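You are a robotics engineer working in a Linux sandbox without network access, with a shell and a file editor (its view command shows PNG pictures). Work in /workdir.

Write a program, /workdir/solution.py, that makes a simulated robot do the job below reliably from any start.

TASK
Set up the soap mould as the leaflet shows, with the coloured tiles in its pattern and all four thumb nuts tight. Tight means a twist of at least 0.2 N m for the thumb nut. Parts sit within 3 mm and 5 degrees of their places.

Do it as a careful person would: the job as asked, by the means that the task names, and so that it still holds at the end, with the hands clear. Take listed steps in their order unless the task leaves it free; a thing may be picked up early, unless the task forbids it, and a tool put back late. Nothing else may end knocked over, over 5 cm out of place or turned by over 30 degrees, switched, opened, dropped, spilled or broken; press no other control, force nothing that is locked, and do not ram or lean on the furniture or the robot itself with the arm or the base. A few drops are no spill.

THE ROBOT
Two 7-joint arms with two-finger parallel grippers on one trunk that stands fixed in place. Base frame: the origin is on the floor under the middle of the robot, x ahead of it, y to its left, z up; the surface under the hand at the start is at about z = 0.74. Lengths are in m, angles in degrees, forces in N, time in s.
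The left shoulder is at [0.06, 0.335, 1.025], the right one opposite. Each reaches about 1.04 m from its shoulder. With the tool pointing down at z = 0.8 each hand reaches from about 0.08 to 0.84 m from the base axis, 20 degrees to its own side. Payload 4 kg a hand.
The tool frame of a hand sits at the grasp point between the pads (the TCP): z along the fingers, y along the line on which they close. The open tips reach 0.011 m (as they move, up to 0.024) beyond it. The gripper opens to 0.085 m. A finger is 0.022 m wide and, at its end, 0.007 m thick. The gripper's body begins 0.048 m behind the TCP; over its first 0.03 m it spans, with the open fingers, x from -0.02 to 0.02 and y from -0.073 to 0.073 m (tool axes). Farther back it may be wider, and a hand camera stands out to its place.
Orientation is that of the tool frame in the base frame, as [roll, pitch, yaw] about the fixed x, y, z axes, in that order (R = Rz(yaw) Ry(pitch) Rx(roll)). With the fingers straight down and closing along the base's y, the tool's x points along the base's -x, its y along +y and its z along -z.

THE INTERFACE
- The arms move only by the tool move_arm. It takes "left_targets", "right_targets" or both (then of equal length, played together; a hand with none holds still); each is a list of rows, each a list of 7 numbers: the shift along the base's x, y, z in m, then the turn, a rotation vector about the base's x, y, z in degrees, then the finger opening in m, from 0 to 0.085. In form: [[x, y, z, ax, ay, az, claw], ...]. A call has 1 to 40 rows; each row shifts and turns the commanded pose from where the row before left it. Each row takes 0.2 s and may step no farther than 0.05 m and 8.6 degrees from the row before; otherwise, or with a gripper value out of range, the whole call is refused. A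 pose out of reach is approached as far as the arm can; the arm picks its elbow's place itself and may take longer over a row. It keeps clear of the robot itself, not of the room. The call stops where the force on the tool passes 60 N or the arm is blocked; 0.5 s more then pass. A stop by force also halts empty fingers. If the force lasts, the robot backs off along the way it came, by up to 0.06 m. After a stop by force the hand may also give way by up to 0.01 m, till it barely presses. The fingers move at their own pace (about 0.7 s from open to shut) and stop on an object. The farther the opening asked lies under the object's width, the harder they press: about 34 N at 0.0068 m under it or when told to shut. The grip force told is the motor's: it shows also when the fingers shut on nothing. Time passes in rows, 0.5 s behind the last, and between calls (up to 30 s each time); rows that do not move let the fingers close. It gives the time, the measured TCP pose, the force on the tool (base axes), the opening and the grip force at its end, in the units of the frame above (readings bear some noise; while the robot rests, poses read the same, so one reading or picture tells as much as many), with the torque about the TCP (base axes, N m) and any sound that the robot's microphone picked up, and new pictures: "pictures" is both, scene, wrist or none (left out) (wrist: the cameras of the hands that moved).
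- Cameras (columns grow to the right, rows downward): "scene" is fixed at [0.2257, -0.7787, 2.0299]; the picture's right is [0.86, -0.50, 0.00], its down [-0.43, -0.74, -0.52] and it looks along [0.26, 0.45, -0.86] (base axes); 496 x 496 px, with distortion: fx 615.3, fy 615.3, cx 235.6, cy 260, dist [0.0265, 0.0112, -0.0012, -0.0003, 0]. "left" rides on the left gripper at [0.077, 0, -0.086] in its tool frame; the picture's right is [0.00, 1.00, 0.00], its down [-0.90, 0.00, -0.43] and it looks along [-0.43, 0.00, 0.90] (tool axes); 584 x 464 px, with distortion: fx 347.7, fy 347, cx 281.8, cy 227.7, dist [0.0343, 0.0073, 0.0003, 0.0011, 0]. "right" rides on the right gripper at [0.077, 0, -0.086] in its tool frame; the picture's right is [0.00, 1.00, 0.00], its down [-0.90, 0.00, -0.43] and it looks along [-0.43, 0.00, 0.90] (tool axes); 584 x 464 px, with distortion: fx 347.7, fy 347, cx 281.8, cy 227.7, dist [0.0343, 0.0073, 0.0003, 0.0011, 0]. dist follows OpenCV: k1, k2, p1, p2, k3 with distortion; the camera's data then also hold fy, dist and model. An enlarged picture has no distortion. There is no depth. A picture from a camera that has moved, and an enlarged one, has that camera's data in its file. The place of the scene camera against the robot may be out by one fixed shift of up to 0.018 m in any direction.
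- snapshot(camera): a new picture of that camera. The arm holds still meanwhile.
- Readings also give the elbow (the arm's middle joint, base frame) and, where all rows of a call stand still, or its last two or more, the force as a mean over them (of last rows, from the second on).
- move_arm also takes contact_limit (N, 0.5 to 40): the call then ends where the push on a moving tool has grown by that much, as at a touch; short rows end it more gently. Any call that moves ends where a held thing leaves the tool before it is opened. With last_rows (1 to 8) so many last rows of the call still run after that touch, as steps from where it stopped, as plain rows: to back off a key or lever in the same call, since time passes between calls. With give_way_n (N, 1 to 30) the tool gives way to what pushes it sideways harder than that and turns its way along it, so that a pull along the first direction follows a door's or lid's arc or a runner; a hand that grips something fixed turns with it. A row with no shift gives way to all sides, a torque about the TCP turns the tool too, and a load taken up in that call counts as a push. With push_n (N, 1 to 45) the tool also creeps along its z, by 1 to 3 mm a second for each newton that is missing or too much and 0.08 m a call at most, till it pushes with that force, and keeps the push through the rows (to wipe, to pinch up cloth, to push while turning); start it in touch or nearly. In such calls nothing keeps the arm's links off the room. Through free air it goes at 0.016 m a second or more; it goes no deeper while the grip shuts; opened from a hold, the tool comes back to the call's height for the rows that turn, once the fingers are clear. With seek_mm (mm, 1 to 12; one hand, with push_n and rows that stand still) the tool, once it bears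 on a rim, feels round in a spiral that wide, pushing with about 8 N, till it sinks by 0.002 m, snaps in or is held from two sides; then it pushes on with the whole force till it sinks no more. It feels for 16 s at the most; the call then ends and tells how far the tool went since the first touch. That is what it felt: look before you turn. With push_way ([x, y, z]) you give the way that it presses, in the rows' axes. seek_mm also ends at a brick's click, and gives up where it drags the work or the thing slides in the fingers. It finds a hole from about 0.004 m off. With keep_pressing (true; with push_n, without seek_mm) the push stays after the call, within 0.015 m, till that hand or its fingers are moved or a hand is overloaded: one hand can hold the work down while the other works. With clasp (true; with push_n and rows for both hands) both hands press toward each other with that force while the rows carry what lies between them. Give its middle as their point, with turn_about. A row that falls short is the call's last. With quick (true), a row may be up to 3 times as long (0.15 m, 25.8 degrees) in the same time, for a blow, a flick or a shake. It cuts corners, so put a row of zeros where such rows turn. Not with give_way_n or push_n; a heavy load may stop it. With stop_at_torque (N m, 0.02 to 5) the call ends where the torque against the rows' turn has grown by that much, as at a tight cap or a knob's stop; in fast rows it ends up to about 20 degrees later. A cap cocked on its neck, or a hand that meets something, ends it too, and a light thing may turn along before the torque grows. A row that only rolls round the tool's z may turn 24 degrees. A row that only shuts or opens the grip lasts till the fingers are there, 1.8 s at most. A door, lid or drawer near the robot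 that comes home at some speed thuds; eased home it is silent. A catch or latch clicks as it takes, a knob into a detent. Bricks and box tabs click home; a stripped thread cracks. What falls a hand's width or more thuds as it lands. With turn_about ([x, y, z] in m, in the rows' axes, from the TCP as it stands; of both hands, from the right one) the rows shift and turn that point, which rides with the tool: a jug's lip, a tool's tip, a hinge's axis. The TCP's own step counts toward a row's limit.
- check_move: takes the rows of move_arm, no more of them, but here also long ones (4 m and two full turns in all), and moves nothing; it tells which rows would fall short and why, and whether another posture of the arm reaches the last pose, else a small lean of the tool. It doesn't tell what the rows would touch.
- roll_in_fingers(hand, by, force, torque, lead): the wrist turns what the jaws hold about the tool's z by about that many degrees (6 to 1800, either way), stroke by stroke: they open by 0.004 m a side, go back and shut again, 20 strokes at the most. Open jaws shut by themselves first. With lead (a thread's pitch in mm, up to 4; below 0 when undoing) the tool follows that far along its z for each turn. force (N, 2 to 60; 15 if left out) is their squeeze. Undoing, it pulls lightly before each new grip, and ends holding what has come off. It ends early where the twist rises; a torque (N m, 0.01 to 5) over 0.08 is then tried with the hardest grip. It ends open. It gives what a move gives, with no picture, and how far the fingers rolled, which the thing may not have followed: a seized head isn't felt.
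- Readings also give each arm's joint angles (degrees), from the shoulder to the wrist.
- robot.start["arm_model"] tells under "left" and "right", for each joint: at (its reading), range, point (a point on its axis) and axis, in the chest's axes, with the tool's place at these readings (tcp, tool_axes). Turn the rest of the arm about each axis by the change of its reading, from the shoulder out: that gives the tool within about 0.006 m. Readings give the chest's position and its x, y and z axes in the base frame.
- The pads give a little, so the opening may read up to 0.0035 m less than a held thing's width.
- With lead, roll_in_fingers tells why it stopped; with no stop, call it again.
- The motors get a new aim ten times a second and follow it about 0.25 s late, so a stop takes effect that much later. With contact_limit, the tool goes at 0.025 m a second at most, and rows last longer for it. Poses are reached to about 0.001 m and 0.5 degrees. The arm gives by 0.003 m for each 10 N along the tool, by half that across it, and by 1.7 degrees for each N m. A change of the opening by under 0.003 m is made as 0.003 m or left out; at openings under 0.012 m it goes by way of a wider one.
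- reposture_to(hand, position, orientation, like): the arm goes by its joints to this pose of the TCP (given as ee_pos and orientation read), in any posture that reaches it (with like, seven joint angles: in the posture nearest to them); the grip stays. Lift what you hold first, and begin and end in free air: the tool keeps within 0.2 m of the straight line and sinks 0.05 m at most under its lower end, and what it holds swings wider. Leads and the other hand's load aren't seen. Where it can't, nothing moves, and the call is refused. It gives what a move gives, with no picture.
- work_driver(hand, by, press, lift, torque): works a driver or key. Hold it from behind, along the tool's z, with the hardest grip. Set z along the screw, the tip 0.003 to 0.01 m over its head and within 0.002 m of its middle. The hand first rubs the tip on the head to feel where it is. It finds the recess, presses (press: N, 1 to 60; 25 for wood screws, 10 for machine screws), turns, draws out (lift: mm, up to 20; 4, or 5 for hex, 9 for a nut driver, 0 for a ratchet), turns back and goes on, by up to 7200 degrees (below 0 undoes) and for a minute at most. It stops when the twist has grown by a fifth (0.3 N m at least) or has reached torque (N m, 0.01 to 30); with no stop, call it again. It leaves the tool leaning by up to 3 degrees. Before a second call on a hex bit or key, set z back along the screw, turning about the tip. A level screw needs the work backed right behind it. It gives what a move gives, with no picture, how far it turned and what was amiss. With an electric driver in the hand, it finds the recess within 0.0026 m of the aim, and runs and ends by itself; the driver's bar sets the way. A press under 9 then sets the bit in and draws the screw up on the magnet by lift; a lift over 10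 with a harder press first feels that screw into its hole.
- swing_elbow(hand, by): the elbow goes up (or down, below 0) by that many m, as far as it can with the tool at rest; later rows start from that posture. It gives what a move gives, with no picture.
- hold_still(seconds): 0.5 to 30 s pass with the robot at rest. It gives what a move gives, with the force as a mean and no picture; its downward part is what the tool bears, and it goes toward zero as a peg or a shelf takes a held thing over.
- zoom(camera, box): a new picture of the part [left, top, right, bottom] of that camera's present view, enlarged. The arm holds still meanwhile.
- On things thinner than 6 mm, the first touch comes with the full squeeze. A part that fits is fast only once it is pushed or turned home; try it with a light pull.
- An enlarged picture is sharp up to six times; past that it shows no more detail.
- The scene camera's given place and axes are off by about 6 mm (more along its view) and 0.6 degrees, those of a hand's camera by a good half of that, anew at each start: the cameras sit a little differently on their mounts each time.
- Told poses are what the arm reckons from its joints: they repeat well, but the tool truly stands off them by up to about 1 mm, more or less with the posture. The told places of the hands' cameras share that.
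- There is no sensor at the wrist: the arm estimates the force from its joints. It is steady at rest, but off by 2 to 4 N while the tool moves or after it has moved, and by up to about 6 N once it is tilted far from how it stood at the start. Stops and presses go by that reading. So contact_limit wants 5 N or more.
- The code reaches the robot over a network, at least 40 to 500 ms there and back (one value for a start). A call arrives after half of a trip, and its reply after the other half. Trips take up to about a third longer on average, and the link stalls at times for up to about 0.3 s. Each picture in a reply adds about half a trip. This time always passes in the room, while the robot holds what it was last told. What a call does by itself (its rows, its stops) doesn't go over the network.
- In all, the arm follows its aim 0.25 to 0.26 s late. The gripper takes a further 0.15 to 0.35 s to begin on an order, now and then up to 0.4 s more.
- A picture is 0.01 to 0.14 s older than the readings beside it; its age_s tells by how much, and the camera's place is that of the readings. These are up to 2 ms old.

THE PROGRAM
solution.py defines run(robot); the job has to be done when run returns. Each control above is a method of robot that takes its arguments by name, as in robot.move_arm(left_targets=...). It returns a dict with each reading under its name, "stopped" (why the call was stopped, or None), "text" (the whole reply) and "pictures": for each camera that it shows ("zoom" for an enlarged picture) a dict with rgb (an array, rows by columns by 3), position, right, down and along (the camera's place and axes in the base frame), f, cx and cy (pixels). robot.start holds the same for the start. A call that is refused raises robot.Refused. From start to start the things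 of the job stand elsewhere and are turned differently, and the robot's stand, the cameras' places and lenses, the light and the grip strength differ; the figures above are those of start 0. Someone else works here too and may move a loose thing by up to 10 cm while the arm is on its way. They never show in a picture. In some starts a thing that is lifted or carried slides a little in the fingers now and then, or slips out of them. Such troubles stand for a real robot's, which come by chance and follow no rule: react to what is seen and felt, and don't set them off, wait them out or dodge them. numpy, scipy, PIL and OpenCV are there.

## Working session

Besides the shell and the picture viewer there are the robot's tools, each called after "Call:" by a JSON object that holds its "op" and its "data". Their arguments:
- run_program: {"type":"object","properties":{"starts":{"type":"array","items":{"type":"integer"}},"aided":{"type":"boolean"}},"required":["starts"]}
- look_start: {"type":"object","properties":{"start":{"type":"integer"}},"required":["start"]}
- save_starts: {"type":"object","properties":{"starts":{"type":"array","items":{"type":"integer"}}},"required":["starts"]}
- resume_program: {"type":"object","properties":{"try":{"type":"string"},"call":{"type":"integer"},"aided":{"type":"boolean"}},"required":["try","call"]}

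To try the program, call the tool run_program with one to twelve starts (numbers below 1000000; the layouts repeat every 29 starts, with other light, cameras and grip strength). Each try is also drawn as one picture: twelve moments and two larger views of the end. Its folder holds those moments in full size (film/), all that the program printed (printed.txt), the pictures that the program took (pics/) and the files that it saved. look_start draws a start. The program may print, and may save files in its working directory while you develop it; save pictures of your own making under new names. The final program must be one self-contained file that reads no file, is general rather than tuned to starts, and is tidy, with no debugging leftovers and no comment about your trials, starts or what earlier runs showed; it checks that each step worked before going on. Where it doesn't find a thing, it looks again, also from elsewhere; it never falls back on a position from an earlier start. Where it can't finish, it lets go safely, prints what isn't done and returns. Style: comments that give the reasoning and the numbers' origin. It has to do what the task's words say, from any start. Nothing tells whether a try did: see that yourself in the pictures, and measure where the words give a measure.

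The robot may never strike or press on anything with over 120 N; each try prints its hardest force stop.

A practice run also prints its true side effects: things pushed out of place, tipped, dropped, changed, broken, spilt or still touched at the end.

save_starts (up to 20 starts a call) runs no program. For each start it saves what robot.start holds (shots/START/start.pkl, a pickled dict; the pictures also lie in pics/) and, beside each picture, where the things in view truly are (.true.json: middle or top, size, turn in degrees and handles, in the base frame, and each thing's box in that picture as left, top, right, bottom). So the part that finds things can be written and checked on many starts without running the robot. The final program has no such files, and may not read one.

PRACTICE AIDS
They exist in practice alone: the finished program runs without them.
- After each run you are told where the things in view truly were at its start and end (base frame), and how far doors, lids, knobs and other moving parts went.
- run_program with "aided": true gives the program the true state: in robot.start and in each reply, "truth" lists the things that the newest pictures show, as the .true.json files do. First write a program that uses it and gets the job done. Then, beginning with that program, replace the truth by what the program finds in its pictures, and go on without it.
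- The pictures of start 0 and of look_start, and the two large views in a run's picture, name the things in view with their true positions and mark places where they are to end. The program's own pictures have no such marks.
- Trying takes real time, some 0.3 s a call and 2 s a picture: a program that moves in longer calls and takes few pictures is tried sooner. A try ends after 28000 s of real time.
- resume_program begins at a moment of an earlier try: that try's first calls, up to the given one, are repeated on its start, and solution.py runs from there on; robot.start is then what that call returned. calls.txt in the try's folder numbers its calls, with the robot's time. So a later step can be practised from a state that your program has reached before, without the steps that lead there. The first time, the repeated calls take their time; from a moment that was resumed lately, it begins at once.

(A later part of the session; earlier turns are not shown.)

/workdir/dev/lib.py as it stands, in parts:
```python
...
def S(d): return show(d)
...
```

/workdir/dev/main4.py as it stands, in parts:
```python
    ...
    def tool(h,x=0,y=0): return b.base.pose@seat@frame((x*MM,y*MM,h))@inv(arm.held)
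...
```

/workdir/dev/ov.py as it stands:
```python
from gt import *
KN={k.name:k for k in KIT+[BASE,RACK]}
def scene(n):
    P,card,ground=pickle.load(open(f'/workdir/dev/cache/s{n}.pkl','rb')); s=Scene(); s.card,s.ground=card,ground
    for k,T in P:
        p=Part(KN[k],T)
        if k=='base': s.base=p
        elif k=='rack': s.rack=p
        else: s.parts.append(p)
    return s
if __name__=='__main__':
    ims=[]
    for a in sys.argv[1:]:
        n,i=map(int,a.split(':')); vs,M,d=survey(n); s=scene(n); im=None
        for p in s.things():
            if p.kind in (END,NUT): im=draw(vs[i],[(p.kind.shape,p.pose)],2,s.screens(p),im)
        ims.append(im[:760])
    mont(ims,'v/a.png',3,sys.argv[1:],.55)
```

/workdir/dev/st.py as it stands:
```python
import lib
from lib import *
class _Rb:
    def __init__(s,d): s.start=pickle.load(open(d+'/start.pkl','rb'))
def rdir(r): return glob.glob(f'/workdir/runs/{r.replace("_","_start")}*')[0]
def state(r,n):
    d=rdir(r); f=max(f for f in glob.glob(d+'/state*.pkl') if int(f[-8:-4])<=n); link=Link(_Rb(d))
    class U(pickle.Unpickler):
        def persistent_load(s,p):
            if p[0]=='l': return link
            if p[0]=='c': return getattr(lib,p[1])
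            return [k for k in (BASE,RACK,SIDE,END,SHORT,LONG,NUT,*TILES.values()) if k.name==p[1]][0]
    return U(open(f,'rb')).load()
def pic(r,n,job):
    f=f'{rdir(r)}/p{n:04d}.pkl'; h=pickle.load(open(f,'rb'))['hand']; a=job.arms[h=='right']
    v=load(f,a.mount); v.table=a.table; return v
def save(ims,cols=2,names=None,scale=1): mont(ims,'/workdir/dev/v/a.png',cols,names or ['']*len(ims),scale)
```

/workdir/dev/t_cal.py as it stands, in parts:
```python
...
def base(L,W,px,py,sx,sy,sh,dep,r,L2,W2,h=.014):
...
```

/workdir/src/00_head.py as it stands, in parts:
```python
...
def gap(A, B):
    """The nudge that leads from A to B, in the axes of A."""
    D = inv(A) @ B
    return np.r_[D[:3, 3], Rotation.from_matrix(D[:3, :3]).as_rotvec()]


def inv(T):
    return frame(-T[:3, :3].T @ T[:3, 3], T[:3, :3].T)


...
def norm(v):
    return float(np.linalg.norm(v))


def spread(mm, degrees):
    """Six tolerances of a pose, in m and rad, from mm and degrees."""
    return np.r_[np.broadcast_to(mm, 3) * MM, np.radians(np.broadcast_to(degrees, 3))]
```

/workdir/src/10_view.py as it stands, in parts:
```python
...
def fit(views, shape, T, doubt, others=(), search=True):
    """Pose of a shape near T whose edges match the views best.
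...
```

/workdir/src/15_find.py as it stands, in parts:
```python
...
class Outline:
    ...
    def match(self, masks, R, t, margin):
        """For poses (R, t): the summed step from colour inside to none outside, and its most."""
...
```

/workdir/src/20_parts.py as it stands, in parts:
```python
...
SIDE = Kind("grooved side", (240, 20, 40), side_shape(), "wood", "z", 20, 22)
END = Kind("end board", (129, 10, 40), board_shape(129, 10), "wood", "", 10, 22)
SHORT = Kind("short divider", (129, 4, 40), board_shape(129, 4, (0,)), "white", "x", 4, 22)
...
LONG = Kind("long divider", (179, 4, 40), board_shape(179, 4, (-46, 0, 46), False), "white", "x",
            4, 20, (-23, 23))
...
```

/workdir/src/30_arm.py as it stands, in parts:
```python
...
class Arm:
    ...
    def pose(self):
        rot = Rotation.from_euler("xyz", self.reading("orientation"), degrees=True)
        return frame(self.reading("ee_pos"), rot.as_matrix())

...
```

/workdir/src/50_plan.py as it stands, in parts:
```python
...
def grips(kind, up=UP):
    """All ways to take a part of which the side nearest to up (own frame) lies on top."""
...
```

View /workdir/dev/v/a.png

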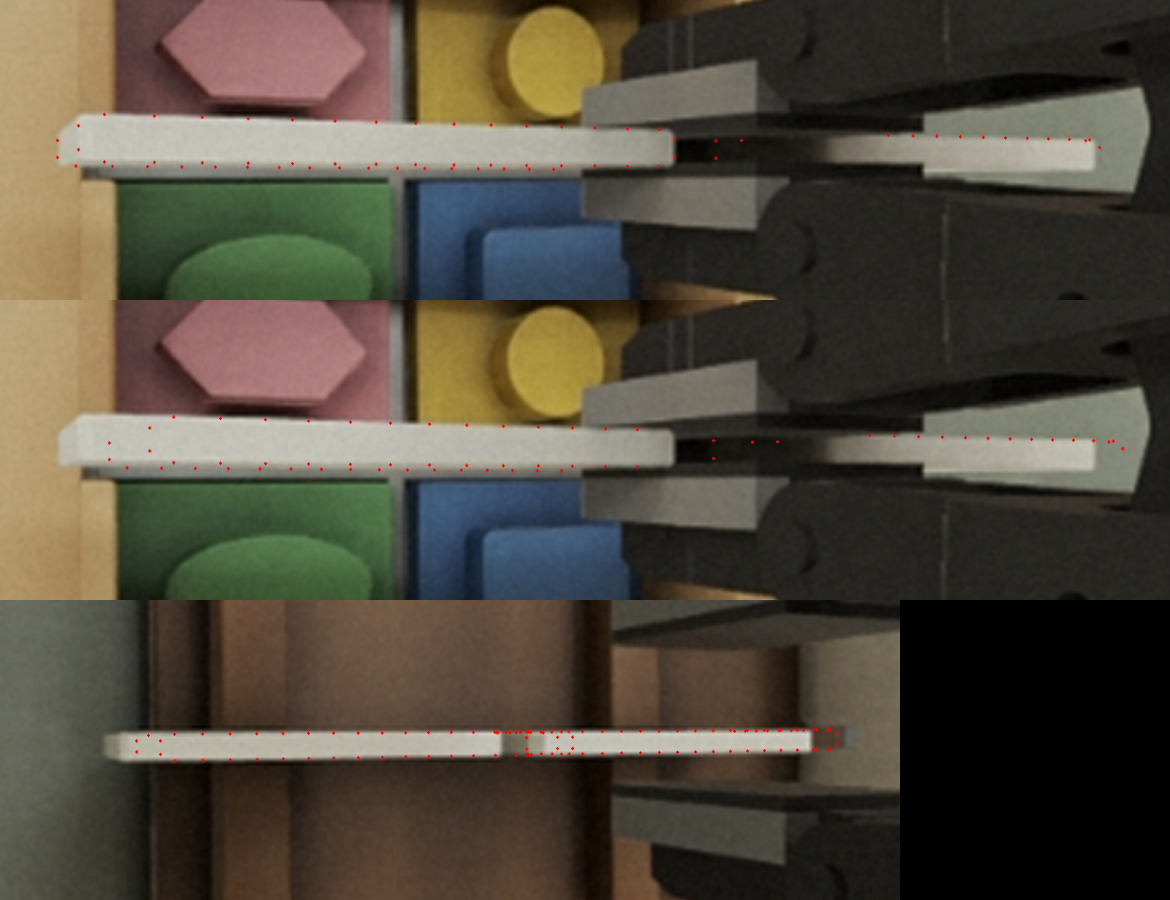

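```bash
cd /workdir/dev; cat > t_inh.py <<'E'
from st import *
import re,collections
out=collections.defaultdict(list)
for r in sys.argv[1:]:
    L=open(rdir(r)+'/calls.log').read().split('\n'); last=None; kind=None
    for i,l in enumerate(L):
        if re.match(r'\d+ t=\S+ snapshot',l): last=int(l.split()[0])
        if '===== pick' in l: kind=[k for k in (SIDE,END,SHORT,LONG,None) if k is None or k.name in l][0]
        if '# land' in l and kind:
            job=state(r,last); v=pic(r,last,job); slot=[s for s in job.slots if not s.done][0]
            c=[(v.tool@inv(g.tool),job.base.pose@seat) for g in grips(kind) if g.proper and not g.roll for seat in slot.seats]
            H,_=min(c,key=lambda q:norm(gap(*q)[[0,1]])+.2*norm(gap(*q)[3:]))
            H2,s,n=fit([v],kind.shape,H,spread((7,0.5,9),(0.5,3,0.5))); d=S(gap(H,H2))
            out[kind.name].append(f"{d[0]:.1f},{d[2]:.1f},{d[4]:.1f}({s:.2f})")
for k in out: print(k,' '.join(out[k]))
E
python t_inh.py 021_53 021_54 021_55 021_58 021_71 021_73; cat dry.py | head -60
```

```text
grooved side 0.2,-0.9,0.3(0.88) 0.7,-0.3,-0.5(0.87) -0.7,-0.5,0.3(0.99) 0.7,-0.6,-0.2(0.99) -0.4,-0.0,0.3(0.94) 0.4,-1.0,-0.2(0.97) -0.4,-1.6,-0.2(0.89) 0.6,-1.8,-0.3(0.91) -0.3,-1.2,0.1(0.99) 0.6,-2.4,-1.1(0.88) -0.5,-1.2,0.3(0.85) -0.7,-4.9,0.0(0.90)
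end board -4.4,3.6,-2.7(0.94) -2.2,2.6,-1.9(0.89) 1.9,0.9,1.9(0.90) 4.5,1.7,1.7(0.95) -4.1,-0.3,-0.9(0.93) -3.9,-0.8,-1.0(0.91) 7.0,0.2,1.3(0.92) 8.1,-2.6,1.3(0.89) -0.5,-0.2,-0.3(0.90) -1.3,0.5,-0.3(0.95) 1.6,-0.7,0.9(0.86) 0.3,-0.3,-0.1(0.98)
short divider -4.7,4.9,0.9(0.88) -3.0,4.9,-0.3(0.85) 5.7,0.8,-0.0(0.96) -6.7,6.4,-1.7(0.87) -0.5,1.1,-0.5(0.88) -3.9,3.1,-0.2(0.95) -4.5,1.0,-2.8(0.96) 3.8,1.6,1.9(0.98) -5.4,-0.1,0.9(0.97) -5.0,4.8,-0.4(0.98) 4.0,-0.9,0.7(0.98) 0.9,-1.2,-0.4(0.96) -1.7,-2.1,-2.9(0.98) 3.4,-0.1,2.5(0.89) 5.2,0.5,0.4(0.95) 7.1,4.3,0.8(0.90) -1.0,-9.7,0.4(0.95) -4.2,1.6,-1.7(0.89) -3.5,0.8,-2.1(0.96) -4.9,-3.6,-2.2(0.92)
long divider 3.6,4.8,-1.1(0.94) 3.1,1.5,0.3(1.00) 0.2,7.5,0.1(0.90) 2.9,2.7,-1.2(0.92) -0.0,3.3,0.3(1.00) -5.4,1.4,2.4(0.88)
import lib
from ov import *
import time
class Rb:
    start=pickle.load(open('/workdir/shots/0/start.pkl','rb'))
def fake_pose(a): return a.aim
class Dry(Job):
    def travel(s,arm,goal,claw=None,alone=True):
        if alone and not np.allclose(s.other(arm).aim,s.other(arm).home): s.travel(s.other(arm),s.other(arm).home,alone=False)
        r=s.route(arm,goal); P=arm.path(r); bad=sum(not arm.reaches(T,.3) for T in P); hard=sum(not arm.reaches(T,0) for T in P)
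        c=clearance(arm.swept(r),s.card)
        if bad or c<.006: s.log.append(f'<{bad}/{hard}/{len(P)},{c*1e3:.0f}>')
        s.rows+=len(P); arm.aim=goal
    def pick(s,arm,part,grip):
        s.travel(arm,raised(part.pose@grip.take)); arm.aim=part.pose@grip.take
        s.log.append(f'{part.kind.name[:2]}{arm.hand[0].upper()}{grip.lean or ""}{"" if grip.proper else "*"}{"r"*bool(grip.roll)}'); arm.part,arm.way,arm.held=part,grip,inv(grip.tool)
    def set_down(s,arm,pose):
        s.log[-1]+=f'>({pose[0,3]:.2f},{pose[1,3]:.2f})'; s.travel(arm,raised(pose@inv(arm.held),arm.load)); arm.part.pose=pose; arm.part.state='known'; arm.part=None
    def hand_over(s,giver):
        t=s.other(giver); pose,grip=s.meeting(giver.part.kind,giver,giver.way); s.log[-1]+='~'
        s.travel(giver,pose@inv(giver.held)); s.travel(t,pose@grip.tool,alone=False)
        t.part,t.way,t.held=giver.part,grip,inv(grip.tool); giver.part=None; return t
    def insert(s,arm,seat): s.travel(arm,raised(s.base.pose@seat@inv(arm.held),arm.load)); arm.part=None
    def let_go(s,*a): pass
    def sits(s,*a): return True
    def look_from(s,arm,T): s.travel(arm,T); return arm.look()
    def tighten(s,slot): slot.done=True
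    def inspect(s,p):
        v=s.circle(p.middle,.26); p.state='known'
        if len(v)<3: s.log.append('NOVIEW')
    def find_again(s,p): raise Trouble('missing')
    def slide_base(s):
        pull=s.best_slide()
        if pull is None: raise Trouble('noslide')
        shift,tools,swept,in_way=pull
        if in_way: return s.relay(in_way[0],(),swept)
        s.log.append(f'SLIDE{shift[0]*100:.0f},{shift[1]*100:.0f}'); s.set_base(shifted(s.base.pose,shift))
class V: pass
def _look(a): v=V(); v.eye=(a.aim@LENS)[:3,3]; return v
Arm.look=_look
Arm.wound_now=property(lambda a:a.wound(a.aim))
def make(n):
    j=Dry(Rb); sc=scene(n); j.__dict__.update(sc.__dict__); j.log=[]; j.rows=0
    for a in j.arms: a.aim=a.home
    j.slots=slots([dict(y='yellow',b='blue',g='green',p='pink')[c] for c in 'ybgppgby']); return j
def play(j):
    for slot in j.slots:
        try:
            for _ in range(8):
                j.advance(slot)
                if slot.done: break
            else: j.log.append('LOOP')
        except Trouble as t: j.log.append(f'!!{t}')
if __name__=='__main__':
    for n in map(int,sys.argv[1:]):
        j=make(n); t=time.time(); play(j); print(n,f'{time.time()-t:.0f}s',j.rows,*j.log,flush=True)
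```

```bash
cd /workdir; wc -l src/*.py; ls dev runs
```

```text
   81 src/00_head.py
  293 src/10_view.py
  123 src/15_find.py
  179 src/20_parts.py
   63 src/25_leaflet.py
  279 src/30_arm.py
  172 src/40_scene.py
  226 src/50_plan.py
  186 src/60_hands.py
  391 src/70_job.py
 1993 total
dev:
Tb.pkl
base0.py
cache
cal.pkl
collect.py
data.py
dry.py
fix_r0.npy
geo.py
gt.py
harness.py
lg
lib.py
main1.py
main2.py
main3.py
main4.py
main5.py
main6.py
mk
mont.py
old60.py
old60b.py
ov.py
pv.py
st.py
stats.py
stats2.py
sum.py
t1.py
t2.py
t_base.py
t_cal.py
t_card.py
t_cls.py
t_col.py
t_div.py
t_fb.py
t_find.py
t_fing.py
t_fing2.py
t_geo.py
t_geo2.py
t_inh.py
t_knurl.py
t_nut.py
t_nut2.py
t_ortho.py
t_q7.py
t_rack.py
t_scene.py
t_seat.py
t_tile.py
t_white.py
t_wood.py
v

runs:
003_start0
004_start0
005_start0
006_start0
007_start0
008_start29
008_start30
008_start31
008_start32
008_start33
008_start34
008_start35
008_start36
008_start37
008_start38
008_start39
008_start40
009_start61
009_start65
009_start72
010_start0
011_start0
012_start0
013_start0
014_start0
015_start0
016_start0
017_start0
018_start0
019_start41
019_start42
019_start43
019_start44
019_start45
019_start46
019_start47
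019_start48
019_start49
019_start50
019_start51
019_start52
020_start29
020_start35
020_start44
020_start49
021_start53
021_start54
021_start55
021_start58
021_start71
021_start73
022_start53
022_start55
023_start55
```

```bash
cd /workdir; cat src/60_hands.py
```

```text
# ---------------------------------------------------------------- handling

class Hands(Planner):
    """Looking, taking and setting down."""

    def __init__(self, robot):
        link = Link(robot)
        super().__init__([Arm(link, hand) for hand in HANDS])

    def route(self, arm, goal):
        """Poses that lead up, over all parts, round the leaflet and down to a goal."""
        start, end = raised(arm.aim, arm.load), raised(goal, arm.load)
        routes = []
        # Where the direct way is no good, the arm draws in before it swings.
        for radius in (REACH, 0.62, 0.54, 0.46):
            inner = [arm.with_wrist(np.minimum(arm.wrist(T), (radius, np.inf, np.inf)), T[:3, :3]) for T in (start, end)]
            # A hand that swings from one lean to another may dip on the way.
            dip = max(0.0, CRUISE - 0.012 - lowest(arm.swept([start, *inner, end])))
            poses = [start, *(shifted(T, UP * dip) for T in inner), end]
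            poses = [T for T, before in zip([*poses, goal], [arm.aim, *poses]) if not np.allclose(T, before)]
            faults = (sum(not arm.reaches(T, 0.3) for T in arm.path(poses))
                      + 100 * (clearance(arm.swept(poses), self.card) < 6 * MM))
            routes.append((faults, poses))
            if not faults:
                break
        return min(routes, key=lambda route: route[0])[1]

    def travel(self, arm, goal, claw=None, alone=True):
        """Take a hand to a pose in free air; alone: the other arm makes way first."""
        if alone:
            self.park(self.other(arm))
        # In free air the measured pose is the true commanded one; the reckoned one drifts.
        arm.aim = arm.pose
        if claw is not None and raised(arm.aim)[2, 3] > arm.aim[2, 3] + 0.01:
            arm.move(raised(arm.aim))       # the fingers must not spread among the parts
        arm.move(*self.route(arm, goal), claw=claw, rest=2)
        miss = gap(goal, arm.pose)
        if norm(miss[:3]) > 0.01 or norm(miss[3:]) > np.radians(5):
            raise Trouble(f"the {arm.hand} arm did not get to its goal")
        arm.lift_elbow()

    def park(self, arm):
        if norm(arm.pose[:3, 3] - arm.home[:3, 3]) > 0.015:
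            self.travel(arm, arm.home, alone=False)

    def look_from(self, arm, pose):
        self.travel(arm, pose, WIDE_OPEN)
        return arm.look()

    def sweep(self, arm, x=0.6, distance=0.42):
        """Views of an arm's half of the table; the picture's long side lies along x."""
        rot = leaning(90 * arm.side, (0, -12 * arm.side))
        return [self.look_from(arm, arm.facing((x, y * arm.side, TABLE), rot, distance, -13.5))
                for y in (0.46, 0.23, 0.0)]

    def circle(self, point, distance, count=3):
        """Views of a point from several sides."""
        arm, poses = self.viewpoints(point, distance, count)
        return [self.look_from(arm, T) for T in poses]

    def inspect(self, part):
        """Measure how a part lies, with its height and tilt, from close by."""
        views = self.circle(part.middle, 0.26)
        for doubt, flips in ((10, part.kind.flips), (3, part.kind.flips[:1])):
            T, share = self.sharpen(part.kind, views, part.pose, part, flips=flips, doubt=doubt, count=3)
            note("inspect", part, S(gap(part.pose, T)), share, T[2])  #dev
            part.pose = T
        part.state = "known" if share > 0.7 else "moved"

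    def find_again(self, part):
        """Look for a part round where it was, then all over the table, then in the mould."""
        spot = np.r_[part.middle[:2], TABLE]
        looks = [lambda: self.circle(spot, 0.38), lambda: self.sweep(self.arms[0]) + self.sweep(self.arms[1]),
                 lambda: self.circle(self.base.middle, 0.3, 4)]
        for look in looks:
            views = look()
            for fallen in (False, True)[part.state == "fallen":]:
                T = self.find(part.kind, views, part, fallen=fallen)
                if T is not None:
                    part.pose, part.state = T, "seen"
                    return
        raise Trouble(f"the {part} is nowhere to be seen")

    def pick(self, arm, part, grip):
        note("===== pick", part, arm.hand, grip.lean, grip.proper, grip.width)  #dev
        self.travel(arm, raised(part.pose @ grip.take), grip.opening)
        view, doubt = arm.look(), sliding(part.pose, 5, 3 * (part.kind is not NUT))
        # From afar it is easy to mistake which face of a side has the grooves.
        starts = [part.pose @ flip for flip in part.kind.flips if flip[2, 2] > 0 and (part.upright or flip[0, 0] > 0)]
        fits = [fit([view], part.kind.shape, T, doubt, self.screens(part)) for T in starts]
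        best = np.argmax([share for _, share, _ in fits])
        T, share, _ = fits[best]
        note("sight", S(gap(part.pose, T)), [round(f[1], 2) for f in fits])  #dev
        if share < 0.7:
            part.state = "moved"
            raise Trouble(f"the {part} is no longer where it was")
        part.pose = T
        if best:
            raise Trouble(f"the {part} stands the other way round")
        part.state = "moved"        # until it is felt between the fingers
        self.close_on(arm, part, grip, UP)
        arm.move(shifted(arm.aim, UP * 0.02), step=0.01)

    def close_on(self, arm, part, grip, back):
        """Go in on a part, against the direction back, and grip it."""
        tool = part.pose @ grip.take
        arm.aim = arm.pose
        arm.move(shifted(tool, back * 0.035))
        arm.go(shifted(tool, arm.aim[:3, 3] - arm.pose[:3, 3]), contact_limit=10)
        if norm(arm.pose[:3, 3] - tool[:3, 3]) > 4 * MM:
            raise Trouble(f"the fingers met something on the way to the {part}")
        arm.grip(0.0)
        miss = gap(tool, arm.pose)
        note("grip", arm.opening, S(miss))  #dev
        if abs(arm.opening - grip.width) > 2 * MM:
            arm.grip(grip.opening)
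            raise Trouble(f"the {part} is not between the fingers")
        # The pads centre and square the part; only a miss along their faces remains.
        arm.part, arm.way, arm.held = part, grip, inv(grip.tool @ frame(miss[:3] * (1, 0, 1)))

    def let_go(self, arm, play=PLAY, back=UP):
        part, arm.part = arm.part, None
        part.pose = arm.pose @ arm.held
        arm.grip(arm.way.width + 2 * play)
        arm.aim = arm.pose
        arm.move(raised(shifted(arm.aim, back * 0.06)), rest=1)

    def set_down(self, arm, pose):
        """Stand the held part at a free spot. It is let go only when the table bears it."""
        part, tool = arm.part, pose @ inv(arm.held)
        note("set down", part, pose[:3, 3], heading(pose))  #dev
        self.travel(arm, raised(tool, arm.load))
        arm.move(shifted(tool, UP * 0.025))
        arm.go(shifted(tool, -UP * 0.006), step=0.003, contact_limit=8)
        note("touch", S(gap(tool, arm.pose)))  #dev
        self.let_go(arm)
        T, share, _ = fit([arm.look()], part.kind.shape, pose, sliding(pose, 6, 4), self.screens(part))
        note("stands", S(gap(pose, T)), share)  #dev
        part.pose, part.state = T, "known" if share > 0.7 else "fallen"

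    def set_aside(self, arm, ways=()):
        pose, _ = self.spot(arm, arm.part, arm.way, ways)
        if pose is None:
            raise Trouble(f"there is no free spot for the {arm.part}")
        self.set_down(arm, pose)

    def relay(self, part, ways, keep_free=()):
        """Move a part to a spot from which one of the ways (cost, arm, grip) can take it."""
        options = [(grip.cost, arm, grip) for grip in grips(part.kind, part.pose[2, :3]) for arm in self.arms]
        for _ in range(6):
            best = self.best_pick(part, options)
            if best is None:
                break
            _, arm, grip = best
            pose, serves = self.spot(arm, part, grip, ways, keep_free)
            if serves:
                self.pick(arm, part, grip)
                return self.set_down(arm, pose)
            options = [way for way in options if way[2] is not grip or way[1] is not arm]
        part.state = "moved"        # perhaps it does not lie as was thought
        raise Trouble(f"no hand can bring the {part} to where it is needed")

    def hand_over(self, giver):
        """Pass a part that is held the wrong way up to the other hand, which takes it by its top."""
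        part, taker = giver.part, self.other(giver)
        pose, grip = self.meeting(part.kind, giver, giver.way)
        self.travel(giver, pose @ inv(giver.held))
        part.pose = giver.pose @ giver.held
        back = part.pose[:3, 2]
        self.travel(taker, shifted(part.pose @ grip.tool, back * 0.07), grip.opening, alone=False)
        giver.move(rest=1)
        T, share, _ = fit([taker.look()], part.kind.shape, part.pose, spread(4, 3),
                          moved(giver.pose, hand_boxes(giver.opening), MM))
        note("offered", S(gap(part.pose, T)), share)  #dev
        if share > 0.7:
            part.pose = T
        try:
            self.close_on(taker, part, grip, back)
        except Trouble:
            taker.move(shifted(taker.pose, back * 0.08))
            raise
        self.let_go(giver, 4 * MM, -giver.pose[:3, 2])
        self.park(giver)
        return taker
```

```bash
cd /workdir; cat src/70_job.py
```

```text
# --------------------------------------------------------------------- job

# Little sideways moves (mm, along and across the part) that feel for a pocket, a stud or a groove.
RING = [(1.6, 0), (0, 1.6), (-1.6, 0), (0, -1.6), (1.6, 0), (0, 0)]
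CROSS = [(0, 1.5), (0, 0), (2.2, 0), (-2.2, 0), (0, 0), (0, -1.2), (0, 0)]
LINE = [(2.2, 0), (-2.2, 0), (0, 0)]
# Height over its seat at which a part meets the mould, how far aside it is landed, how it feels.
# A board that lands beside its grooves bears on both sides and is levelled by that.
ENTRY = {SIDE: (50.3, 0, RING), END: (40, -2.5, CROSS), SHORT: (40, -2.5, CROSS), LONG: (40, 0, LINE),
         **{kind: (3, 0, RING) for kind in TILES.values()}}
SEAT = 14.7     # the deck as the boards feel it; the pockets are 3 deep


class Slot:
    """A place on the base for one part; its seats are the ways round in which that may sit."""

    def __init__(self, kind, x, y, z, yaws):
        self.kind, self.part, self.done = kind, None, False
        self.rolled = 0     # degrees that a nut has been turned by
        self.seats = [flat(x * MM, y * MM, z * MM, yaw) for yaw in yaws]

    def __str__(self):
        x, y = self.seats[0][:2, 3] / MM
        return f"{self.kind.name} at ({x:.0f}, {y:.0f}) mm on the base"


def slots(pattern):
    """All places in the order of the leaflet's steps."""
    return [*(Slot(TILES[colour], x, y, SEAT - 3, (90, -90)) for colour, (x, y) in zip(pattern, POCKETS)),
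            Slot(SIDE, 0, 70, SEAT, [180]), Slot(SIDE, 0, -70, SEAT, [0]),
            *(Slot(END, x, 0, SEAT, (90, -90)) for x, width in GROOVES if width > 10),
            *(Slot(SHORT, x, 0, SEAT, (90, -90)) for x, width in GROOVES if width < 10),
            Slot(LONG, 0, 0, SEAT, (0, 180)),
            *(Slot(NUT, x, y, SEAT + 40, range(0, 360, 90)) for x, y in STUDS)]


class Job(Hands):

    def __init__(self, robot):
        super().__init__(robot)
        self.slots = []

    def survey(self):
        views = []
        for arm in self.arms:
            views += self.sweep(arm)
            arm.calibrate(views[-3:])
        self.read_leaflet()
        missing = self.take_stock(views)
        for arm, (x, distance) in itertools.product(self.arms, ((0.5, 0.33), (0.66, 0.36))):
            if missing:
                note("missing", [kind.name for kind in missing])  #dev
                more = self.sweep(arm, x, distance)
                views += more
                missing = self.take_stock(more)
        if BASE in missing or RACK in missing:
            raise Trouble("the base or the rack is nowhere to be seen")
        self.map_ground(views)

    def read_leaflet(self):
        for place in ((0.62, -0.1, 1.08), (0.6, 0.08, 1.1), (0.68, -0.2, 1.06), (0.58, 0.0, 1.02)):
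            view = self.look_from(self.arms[1], frame(place, leaning(0, (30, 0))))
            card = find_card(view)
            pattern = card is not None and read_pattern(view, card)
            if pattern:
                self.card, self.slots = moved(card, CARD), slots(pattern)
                return
        raise Trouble("the leaflet cannot be read")

    def sight_base(self, views, hidden=()):
        """Measure the base anew in some views; the parts on it count as well."""
        held = [arm.part for arm in self.arms]
        loose = [b for p in self.parts if p.seat is None and p not in held for b in p.solids]
        T, share, count = fit(views, self.mould(), self.base.pose, spread((3, 3, 1), (0, 0, 1)), [*hidden, *loose])
        note("base", S(gap(self.base.pose, T)), share, count)  #dev
        if share < 0.6:
            self.base.state = "moved"
            raise Trouble("the base is no longer where it was")
        self.set_base(T)

    def find_base(self):
        """Look for the base round where it was: by its colour, then by its edges alone."""
        views, old, mould = self.circle(self.base.middle, 0.4), self.base.pose, self.mould()
        masks = self.masks(BASE, views, self.base, *(p for p in self.parts if p.seat is not None))
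        found = propose(masks, BASE.outline, np.eye(3), lambda points: self.inland(points) > 0)
        # The base looks the same both ways round, and it cannot have turned that far.
        starts = [T @ flat(0, 0, 0, 180 * round(heading(inv(T) @ old) / 180)) for T, _, _ in found[:3]]
        starts += [old @ flat(x, y, 0, yaw) for x, y, yaw in itertools.product(*[(0, -0.06, 0.06)] * 2, (0, -16, 16))]
        for T in starts:
            for mm, degrees in ((35, 9), (6, 2)):
                T, share, _ = fit(views, mould, T, spread((mm, mm, 0), (0, 0, degrees)))
            note("base?", S(gap(old, T)), share)  #dev
            if share > 0.7:
                self.set_base(T)
                self.base.state = "known"
                return
        raise Trouble("the base is nowhere to be seen")

    def slide_base(self):
        """Slide the base by two of its studs until the hands can work all over it."""
        slide = self.best_slide()
        if slide is None:
            raise Trouble("there is no room to slide the base nearer")
        shift, tools, swept, in_way = slide
        note("===== slide", shift, [str(p) for p in in_way])  #dev
        if in_way:
            return self.relay(in_way[0], (), swept)
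        holds, hands = [inv(self.base.pose) @ tool for tool in tools], []
        try:
            for arm, hold in zip(self.arms, holds):
                self.travel(arm, raised(self.base.pose @ hold), STUD + 2 * PLAY, alone=not hands)
                self.sight_base([arm.look()], hands)
                arm.aim = arm.pose
                arm.go(self.base.pose @ hold, contact_limit=10)
                arm.grip(0.0)
                note("stud", arm.opening, S(gap(self.base.pose @ hold, arm.pose)))  #dev
                if abs(arm.opening - STUD) > 2 * MM:
                    raise Trouble("the stud is not between the fingers")
                hands += moved(arm.pose, hand_boxes(STUD))
            # The base slides at about 8 N; much more means that it has met something.
            start, n = arm.pose, int(np.ceil(norm(shift) / 0.004))
            for count in np.diff([*range(0, n, 40), n]):
                rows = [[*map(float, shift / n), 0, 0, 0, 0.0]] * count
                if arm.link.call("move_arm", left_targets=rows, right_targets=rows, contact_limit=25)["stopped"]:
                    break
            self.set_base(shifted(self.base.pose, (arm.pose - start)[:3, 3] * (1, 1, 0)))
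            note("slid", (arm.pose - start)[:3, 3] * 1e3, [a.reading("contact_force") for a in self.arms])  #dev
        finally:
            for arm in self.arms:
                arm.aim = arm.pose
                arm.grip(STUD + 2 * PLAY)
            for arm in self.arms:
                arm.move(raised(shifted(arm.pose, UP * 0.06)))
        self.park(self.arms[0])
        self.sight_base([arm.look()])

    def advance(self, slot):
        """Take the next step toward filling a slot."""
        if slot.part is not None:
            return self.tighten(slot)
        loose = [p for p in self.parts if p.kind is slot.kind and p.seat is None]
        if not loose:
            return self.parts.append(Part(slot.kind, self.rack.pose, "moved"))
        ways = self.fitting_grips(loose[0], slot)
        if self.shortfall(self.base.pose) > 0.008 and (slot.kind is NUT or not ways):
            return self.slide_base()
        if not ways:
            raise Trouble("no hand has room at the seat")
        picks = [(self.best_pick(p, ways) if p.upright else None, p) for p in loose]
        best, part = min(picks, key=lambda pick: (pick[0] or (1000 + (not pick[1].upright),))[0])
        if part.state == "seen" and (part.kind is END or not part.upright or levelled(part.kind, part.pose)[1]):
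            return self.inspect(part)
        if not part.upright:
            passing = self.passing_grips(part)
            best = self.best_pick(part, passing)
            if best is None:
                return self.relay(part, passing)
        elif best is None:
            return self.relay(part, ways)
        _, arm, grip = best
        self.pick(arm, part, grip)
        if not grip.proper:
            arm = self.hand_over(arm)
        effort, seat = self.fitting(arm, part, arm.way, slot)
        if effort == np.inf:
            return self.set_aside(arm, ways)
        (self.set_on_stud if part.kind is NUT else self.insert)(arm, seat)
        self.let_go(arm, 5 * MM)
        part.state = "fallen"       # until it is seen to sit right
        if part.kind is not NUT and not self.confirm(arm, part, seat):
            raise Trouble(f"the {part} does not sit right")
        part.seat, part.pose, part.state = seat, self.base.pose @ seat, "known"
        slot.part, slot.done = part, part.kind is not NUT

    def height(self, arm, seat):
        """How high the held part is over its seat."""
        return (inv(self.base.pose @ seat) @ arm.pose @ arm.held)[2, 3]

    def hover(self, arm, seat, height, aside=0.0):
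        """Look at seat and part from above, then hold the part still over the seat; returns the view."""
        kind = arm.part.kind
        self.travel(arm, raised(self.base.pose @ seat @ inv(arm.held), arm.load))
        view, T = arm.look(), arm.pose @ arm.held
        if kind.tile or kind is NUT:
            # A round boss may squeeze along the pads, and any part may have slid down in them.
            seen, share, _ = fit([view], kind.shape, T, spread((6, 0.5, 9), (0, 5, 3)) if kind.tile else spread((4, 4, 9), 0))
            note("in hand", S(gap(T, seen)), share)  #dev
            if kind is NUT and abs(gap(T, seen)[2]) < 4 * MM:
                # One view tells a nut's depth only by its size, which is less sure than the grip.
                seen, share, _ = fit([view], kind.shape, T, spread((4, 4, 0.5), 0))
            if share > 0.6:
                arm.held = inv(arm.pose) @ seen
        self.sight_base([view], moved(arm.pose, arm.load, 2 * MM))
        arm.aim = arm.pose
        arm.settle(self.base.pose @ seat @ frame((0, aside * MM, height)) @ inv(arm.held))
        return view

    def insert(self, arm, seat):
        """Bring the held tile or board down into its seat, feeling for it; it stays in the fingers."""
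        kind = arm.part.kind
        entry, aside, pattern = ENTRY[kind]
        entry *= MM

        def lower(to, step, limit):
            return bool(arm.go(shifted(arm.aim, UP * (to - self.height(arm, seat))), step=step, contact_limit=limit))

        for width in (1.0, 1.7):
            # A part that has slid hangs lower than reckoned, by up to 16 mm.
            self.hover(arm, seat, entry + 0.018, aside)
            over = arm.aim
            touched = lower(entry - 0.0035, 0.0015, 7)
            note("land", touched, (self.height(arm, seat) - entry) * 1e3, arm.reading("contact_force"))  #dev
            # The arm gives 0.3 mm for each N: 2.5 mm too deep keep it pressing with about 8 N.
            middle = frame((*over[:2, 3], arm.aim[2, 3] - 0.0025 * touched), over[:3, :3])
            axes = (self.base.pose @ seat)[:3, :3]
            arm.go(middle, *(shifted(middle, axes @ (width * x, width * y - aside, -1.5 * (k + 1) / len(pattern)) * MM)
                             for k, (x, y) in enumerate(pattern)), step=0.0011)
            note("swept", (self.height(arm, seat) - entry) * 1e3, (arm.pose[2, 3] - arm.aim[2, 3]) * 1e3, arm.reading("contact_force"))  #dev
            if kind.tile:
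                return
            touched = lower(0.004, 0.004, 10) or lower(-0.004, 0.0015, 10)
            note("bottom", touched, self.height(arm, seat) * 1e3, arm.reading("contact_force"))  #dev
            # A board that is held up stands 20 mm high or more.
            if self.height(arm, seat) < 0.018:
                if kind in (SIDE, END):
                    # The play is taken out outward, which leaves the most room for what comes between.
                    outward = self.base.pose[:3, :3] @ unit(seat[:3, 3] * (1, 1, 0))
                    arm.go(shifted(arm.aim, outward * 0.0018 + UP * 0.003 * (not touched)), step=0.001)
                return
        raise Trouble(f"the {kind.name} does not go in")

    def set_on_stud(self, arm, seat):
        """Bring the held nut down to the start of the thread; it stays in the fingers."""
        def shows_at(view):
            tool = view.pose @ inv(arm.mount)
            return (inv(tool) @ fit([view], NUT.shape, tool @ arm.held, spread((6, 6, 8), 0))[0])[2, 3]

        # The nut meets the stud's tip 10 mm over its seat, and the thread at 5 mm.
        view = self.hover(arm, seat, 0.024)
        arm.go(shifted(arm.aim, UP * (0.003 - self.height(arm, seat))), step=0.0015, contact_limit=7)
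        note("land", self.height(arm, seat) * 1e3, arm.reading("contact_force"))  #dev
        if self.height(arm, seat) < 0.0065:
            return
        arm.go(rest=1, push_n=8, seek_mm=4)
        # The push may have driven the nut up between the pads.
        risen = max(0.0, shows_at(view) - shows_at(arm.look()))
        note("sought", self.height(arm, seat) * 1e3, risen * 1e3, S(gap(self.base.pose @ seat @ inv(arm.held), arm.pose)))  #dev
        if self.height(arm, seat) + risen < 0.0075:
            return
        # If the thread has caught after all, a pull takes up a corner of the mould, some 10 N.
        down = arm.pose
        arm.go(shifted(down, UP * 0.008), step=0.002, rest=2)
        if arm.reading("contact_force")[2] > -7:
            raise Trouble("the nut does not go on")
        arm.go(down, step=0.002)

    def sits(self, views, part, seat):
        """Whether some views show a part in its seat, well within the 3 mm and 5 degrees allowed."""
        self.sight_base(views, moved(self.base.pose @ seat, [part.kind.hull], 3 * MM))
        place = self.base.pose @ seat
        doubt = spread(2, 2 * (part.kind is not NUT))
        T, share, count = fit(views, part.kind.shape, place, doubt, self.screens(part), search=False)
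        note("seated", part, S(gap(place, T)), share, count)  #dev
        return share > 0.75 and (np.abs(gap(place, T)) < spread(2.3, 3)).all()

    def confirm(self, arm, part, seat):
        """See whether a part that was just let go sits right."""
        place = self.base.pose @ seat
        middle, views = put(place, part.kind.hull[0][:3, 3]), [arm.look()]
        if not part.kind.tile:
            # The camera has looked along the board; its height shows only from aside.
            across = unit(np.cross(views[0].eye - middle, UP))
            poses = sorted(self.lookouts(arm, middle, 0.26), key=lambda T: abs(arm.wound(T) - arm.wound_now) / 4000
                           - min(0.12, abs(((T @ LENS)[:3, 3] - middle) @ across)))
            views += [self.look_from(arm, T) for T in poses[:1]]
        return self.sits(views, part, seat) or self.sits(self.circle(middle, 0.26), part, seat)

    def wring(self, arm, tool):
        """Turn a nut on with the hardest grip; returns whether it proved tight.

        The wrist's torque reading swings by about 0.1 N m, so a single stop at 0.3 proves
        little, but three do. The last strokes go on until the pads slip or 0.45 is read."""
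        def stroke(limit):
            arm.aim = arm.pose
            arm.move(tool, rest=1)
            arm.grip(0.0)
            stopped = arm.go(*(tool @ frame(rot=turn("z", a)) for a in range(3, 37, 3)), stop_at_torque=limit)
            arm.grip(NUT.width + 2 * PLAY)
            note("stroke", limit, bool(stopped))  #dev
            return bool(stopped)

        stops = []
        while stops.count(True) < 3:
            stops.append(stroke(0.3))
            if stops.count(False) == 3:
                return False
        for _ in range(3):
            stroke(0.45)
        return True

    def tighten(self, slot):
        """Turn a nut that stands on its stud down until it is tight."""
        nut = slot.part
        ways = self.fitting_grips(nut, slot)
        if not ways:
            raise Trouble("no hand has room at the nut")
        _, arm, grip = ways[0]
        nut.seat = self.fitting(arm, nut, grip, slot)[1]
        note("===== tighten", arm.hand)  #dev
        self.travel(arm, raised(self.base.pose @ nut.seat @ grip.tool), grip.opening)
        self.sight_base([arm.look()], moved(np.eye(4), nut.bulk, 5 * MM))
        try:
            self.close_on(arm, nut, grip, UP)
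        except Trouble:
            slot.part, nut.seat, nut.state = None, None, "fallen"
            raise
        arm.part, tool, tight = None, nut.pose @ grip.tool, False
        arm.grip(grip.opening)
        for _ in range(6):
            # The hand follows the thread down by up to 2.5 mm, and its tips must stay off the side.
            arm.aim = arm.pose
            arm.settle(frame(tool[:3, 3] + 0.0025 * UP, leaning(twist_and_lean(arm.pose)[0])), 0.6 * MM)
            reply = arm.link.call("roll_in_fingers", hand=arm.hand, by=900, force=15, torque=0.25, lead=1.0)
            slot.rolled += reply["fingers rolled"]
            note("rolled", reply["fingers rolled"], bool(reply["stopped"]), S(gap(tool, arm.pose)))  #dev
            # It takes six turns; after that a weak grip may slip without the rise being felt.
            if (reply["stopped"] or slot.rolled > 2400) and (tight := self.wring(arm, tool)):
                break
        arm.aim = arm.pose
        arm.move(raised(shifted(arm.aim, UP * 0.06)), rest=1)
        slot.done = self.confirm(arm, nut, nut.seat) and tight
        if not slot.done:
            raise Trouble("the nut is not tight yet")

    def recover(self):
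        """Empty the hands, and find what is not where it was."""
        for arm in self.arms:
            arm.untangle()
            if arm.part is not None:
                self.set_aside(arm)
        if self.base.state == "moved":
            self.find_base()
        for part in self.parts:
            if part.state in ("moved", "fallen"):
                self.find_again(part)

    def fill(self, slot):
        troubles = 0
        for _ in range(25):
            try:
                self.recover()
                self.advance(slot)
            except Trouble as trouble:
                print(f"{slot}: {trouble}")
                note("TROUBLE", trouble)  #dev
                troubles += 1
            if slot.done:
                return
            if troubles > 6:
                break
        raise Trouble(f"the {slot} could not be fitted")

    def finish(self):
        """Leave the hands empty and clear of the work."""
        for arm in self.arms:
            with contextlib.suppress(Trouble):
                if arm.part is not None:
                    self.set_aside(arm)
            with contextlib.suppress(Trouble):
                if arm.part is not None:
                    arm.go(shifted(arm.pose, -UP * 0.3), step=0.005, contact_limit=8)
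                    self.let_go(arm)
            with contextlib.suppress(Trouble):
                self.park(arm)


def run(robot):
    job = Job(robot)
    try:
        job.survey()
        for slot in job.slots:
            checkpoint(job)  #dev
            job.fill(slot)
        print("The mould is set up and its nuts are tight.")
    except Trouble as trouble:
        print(f"Given up: {trouble}.")
        print("Not done:", "; ".join(str(slot) for slot in job.slots if not slot.done) or "all of it")
    finally:
        job.finish()
```

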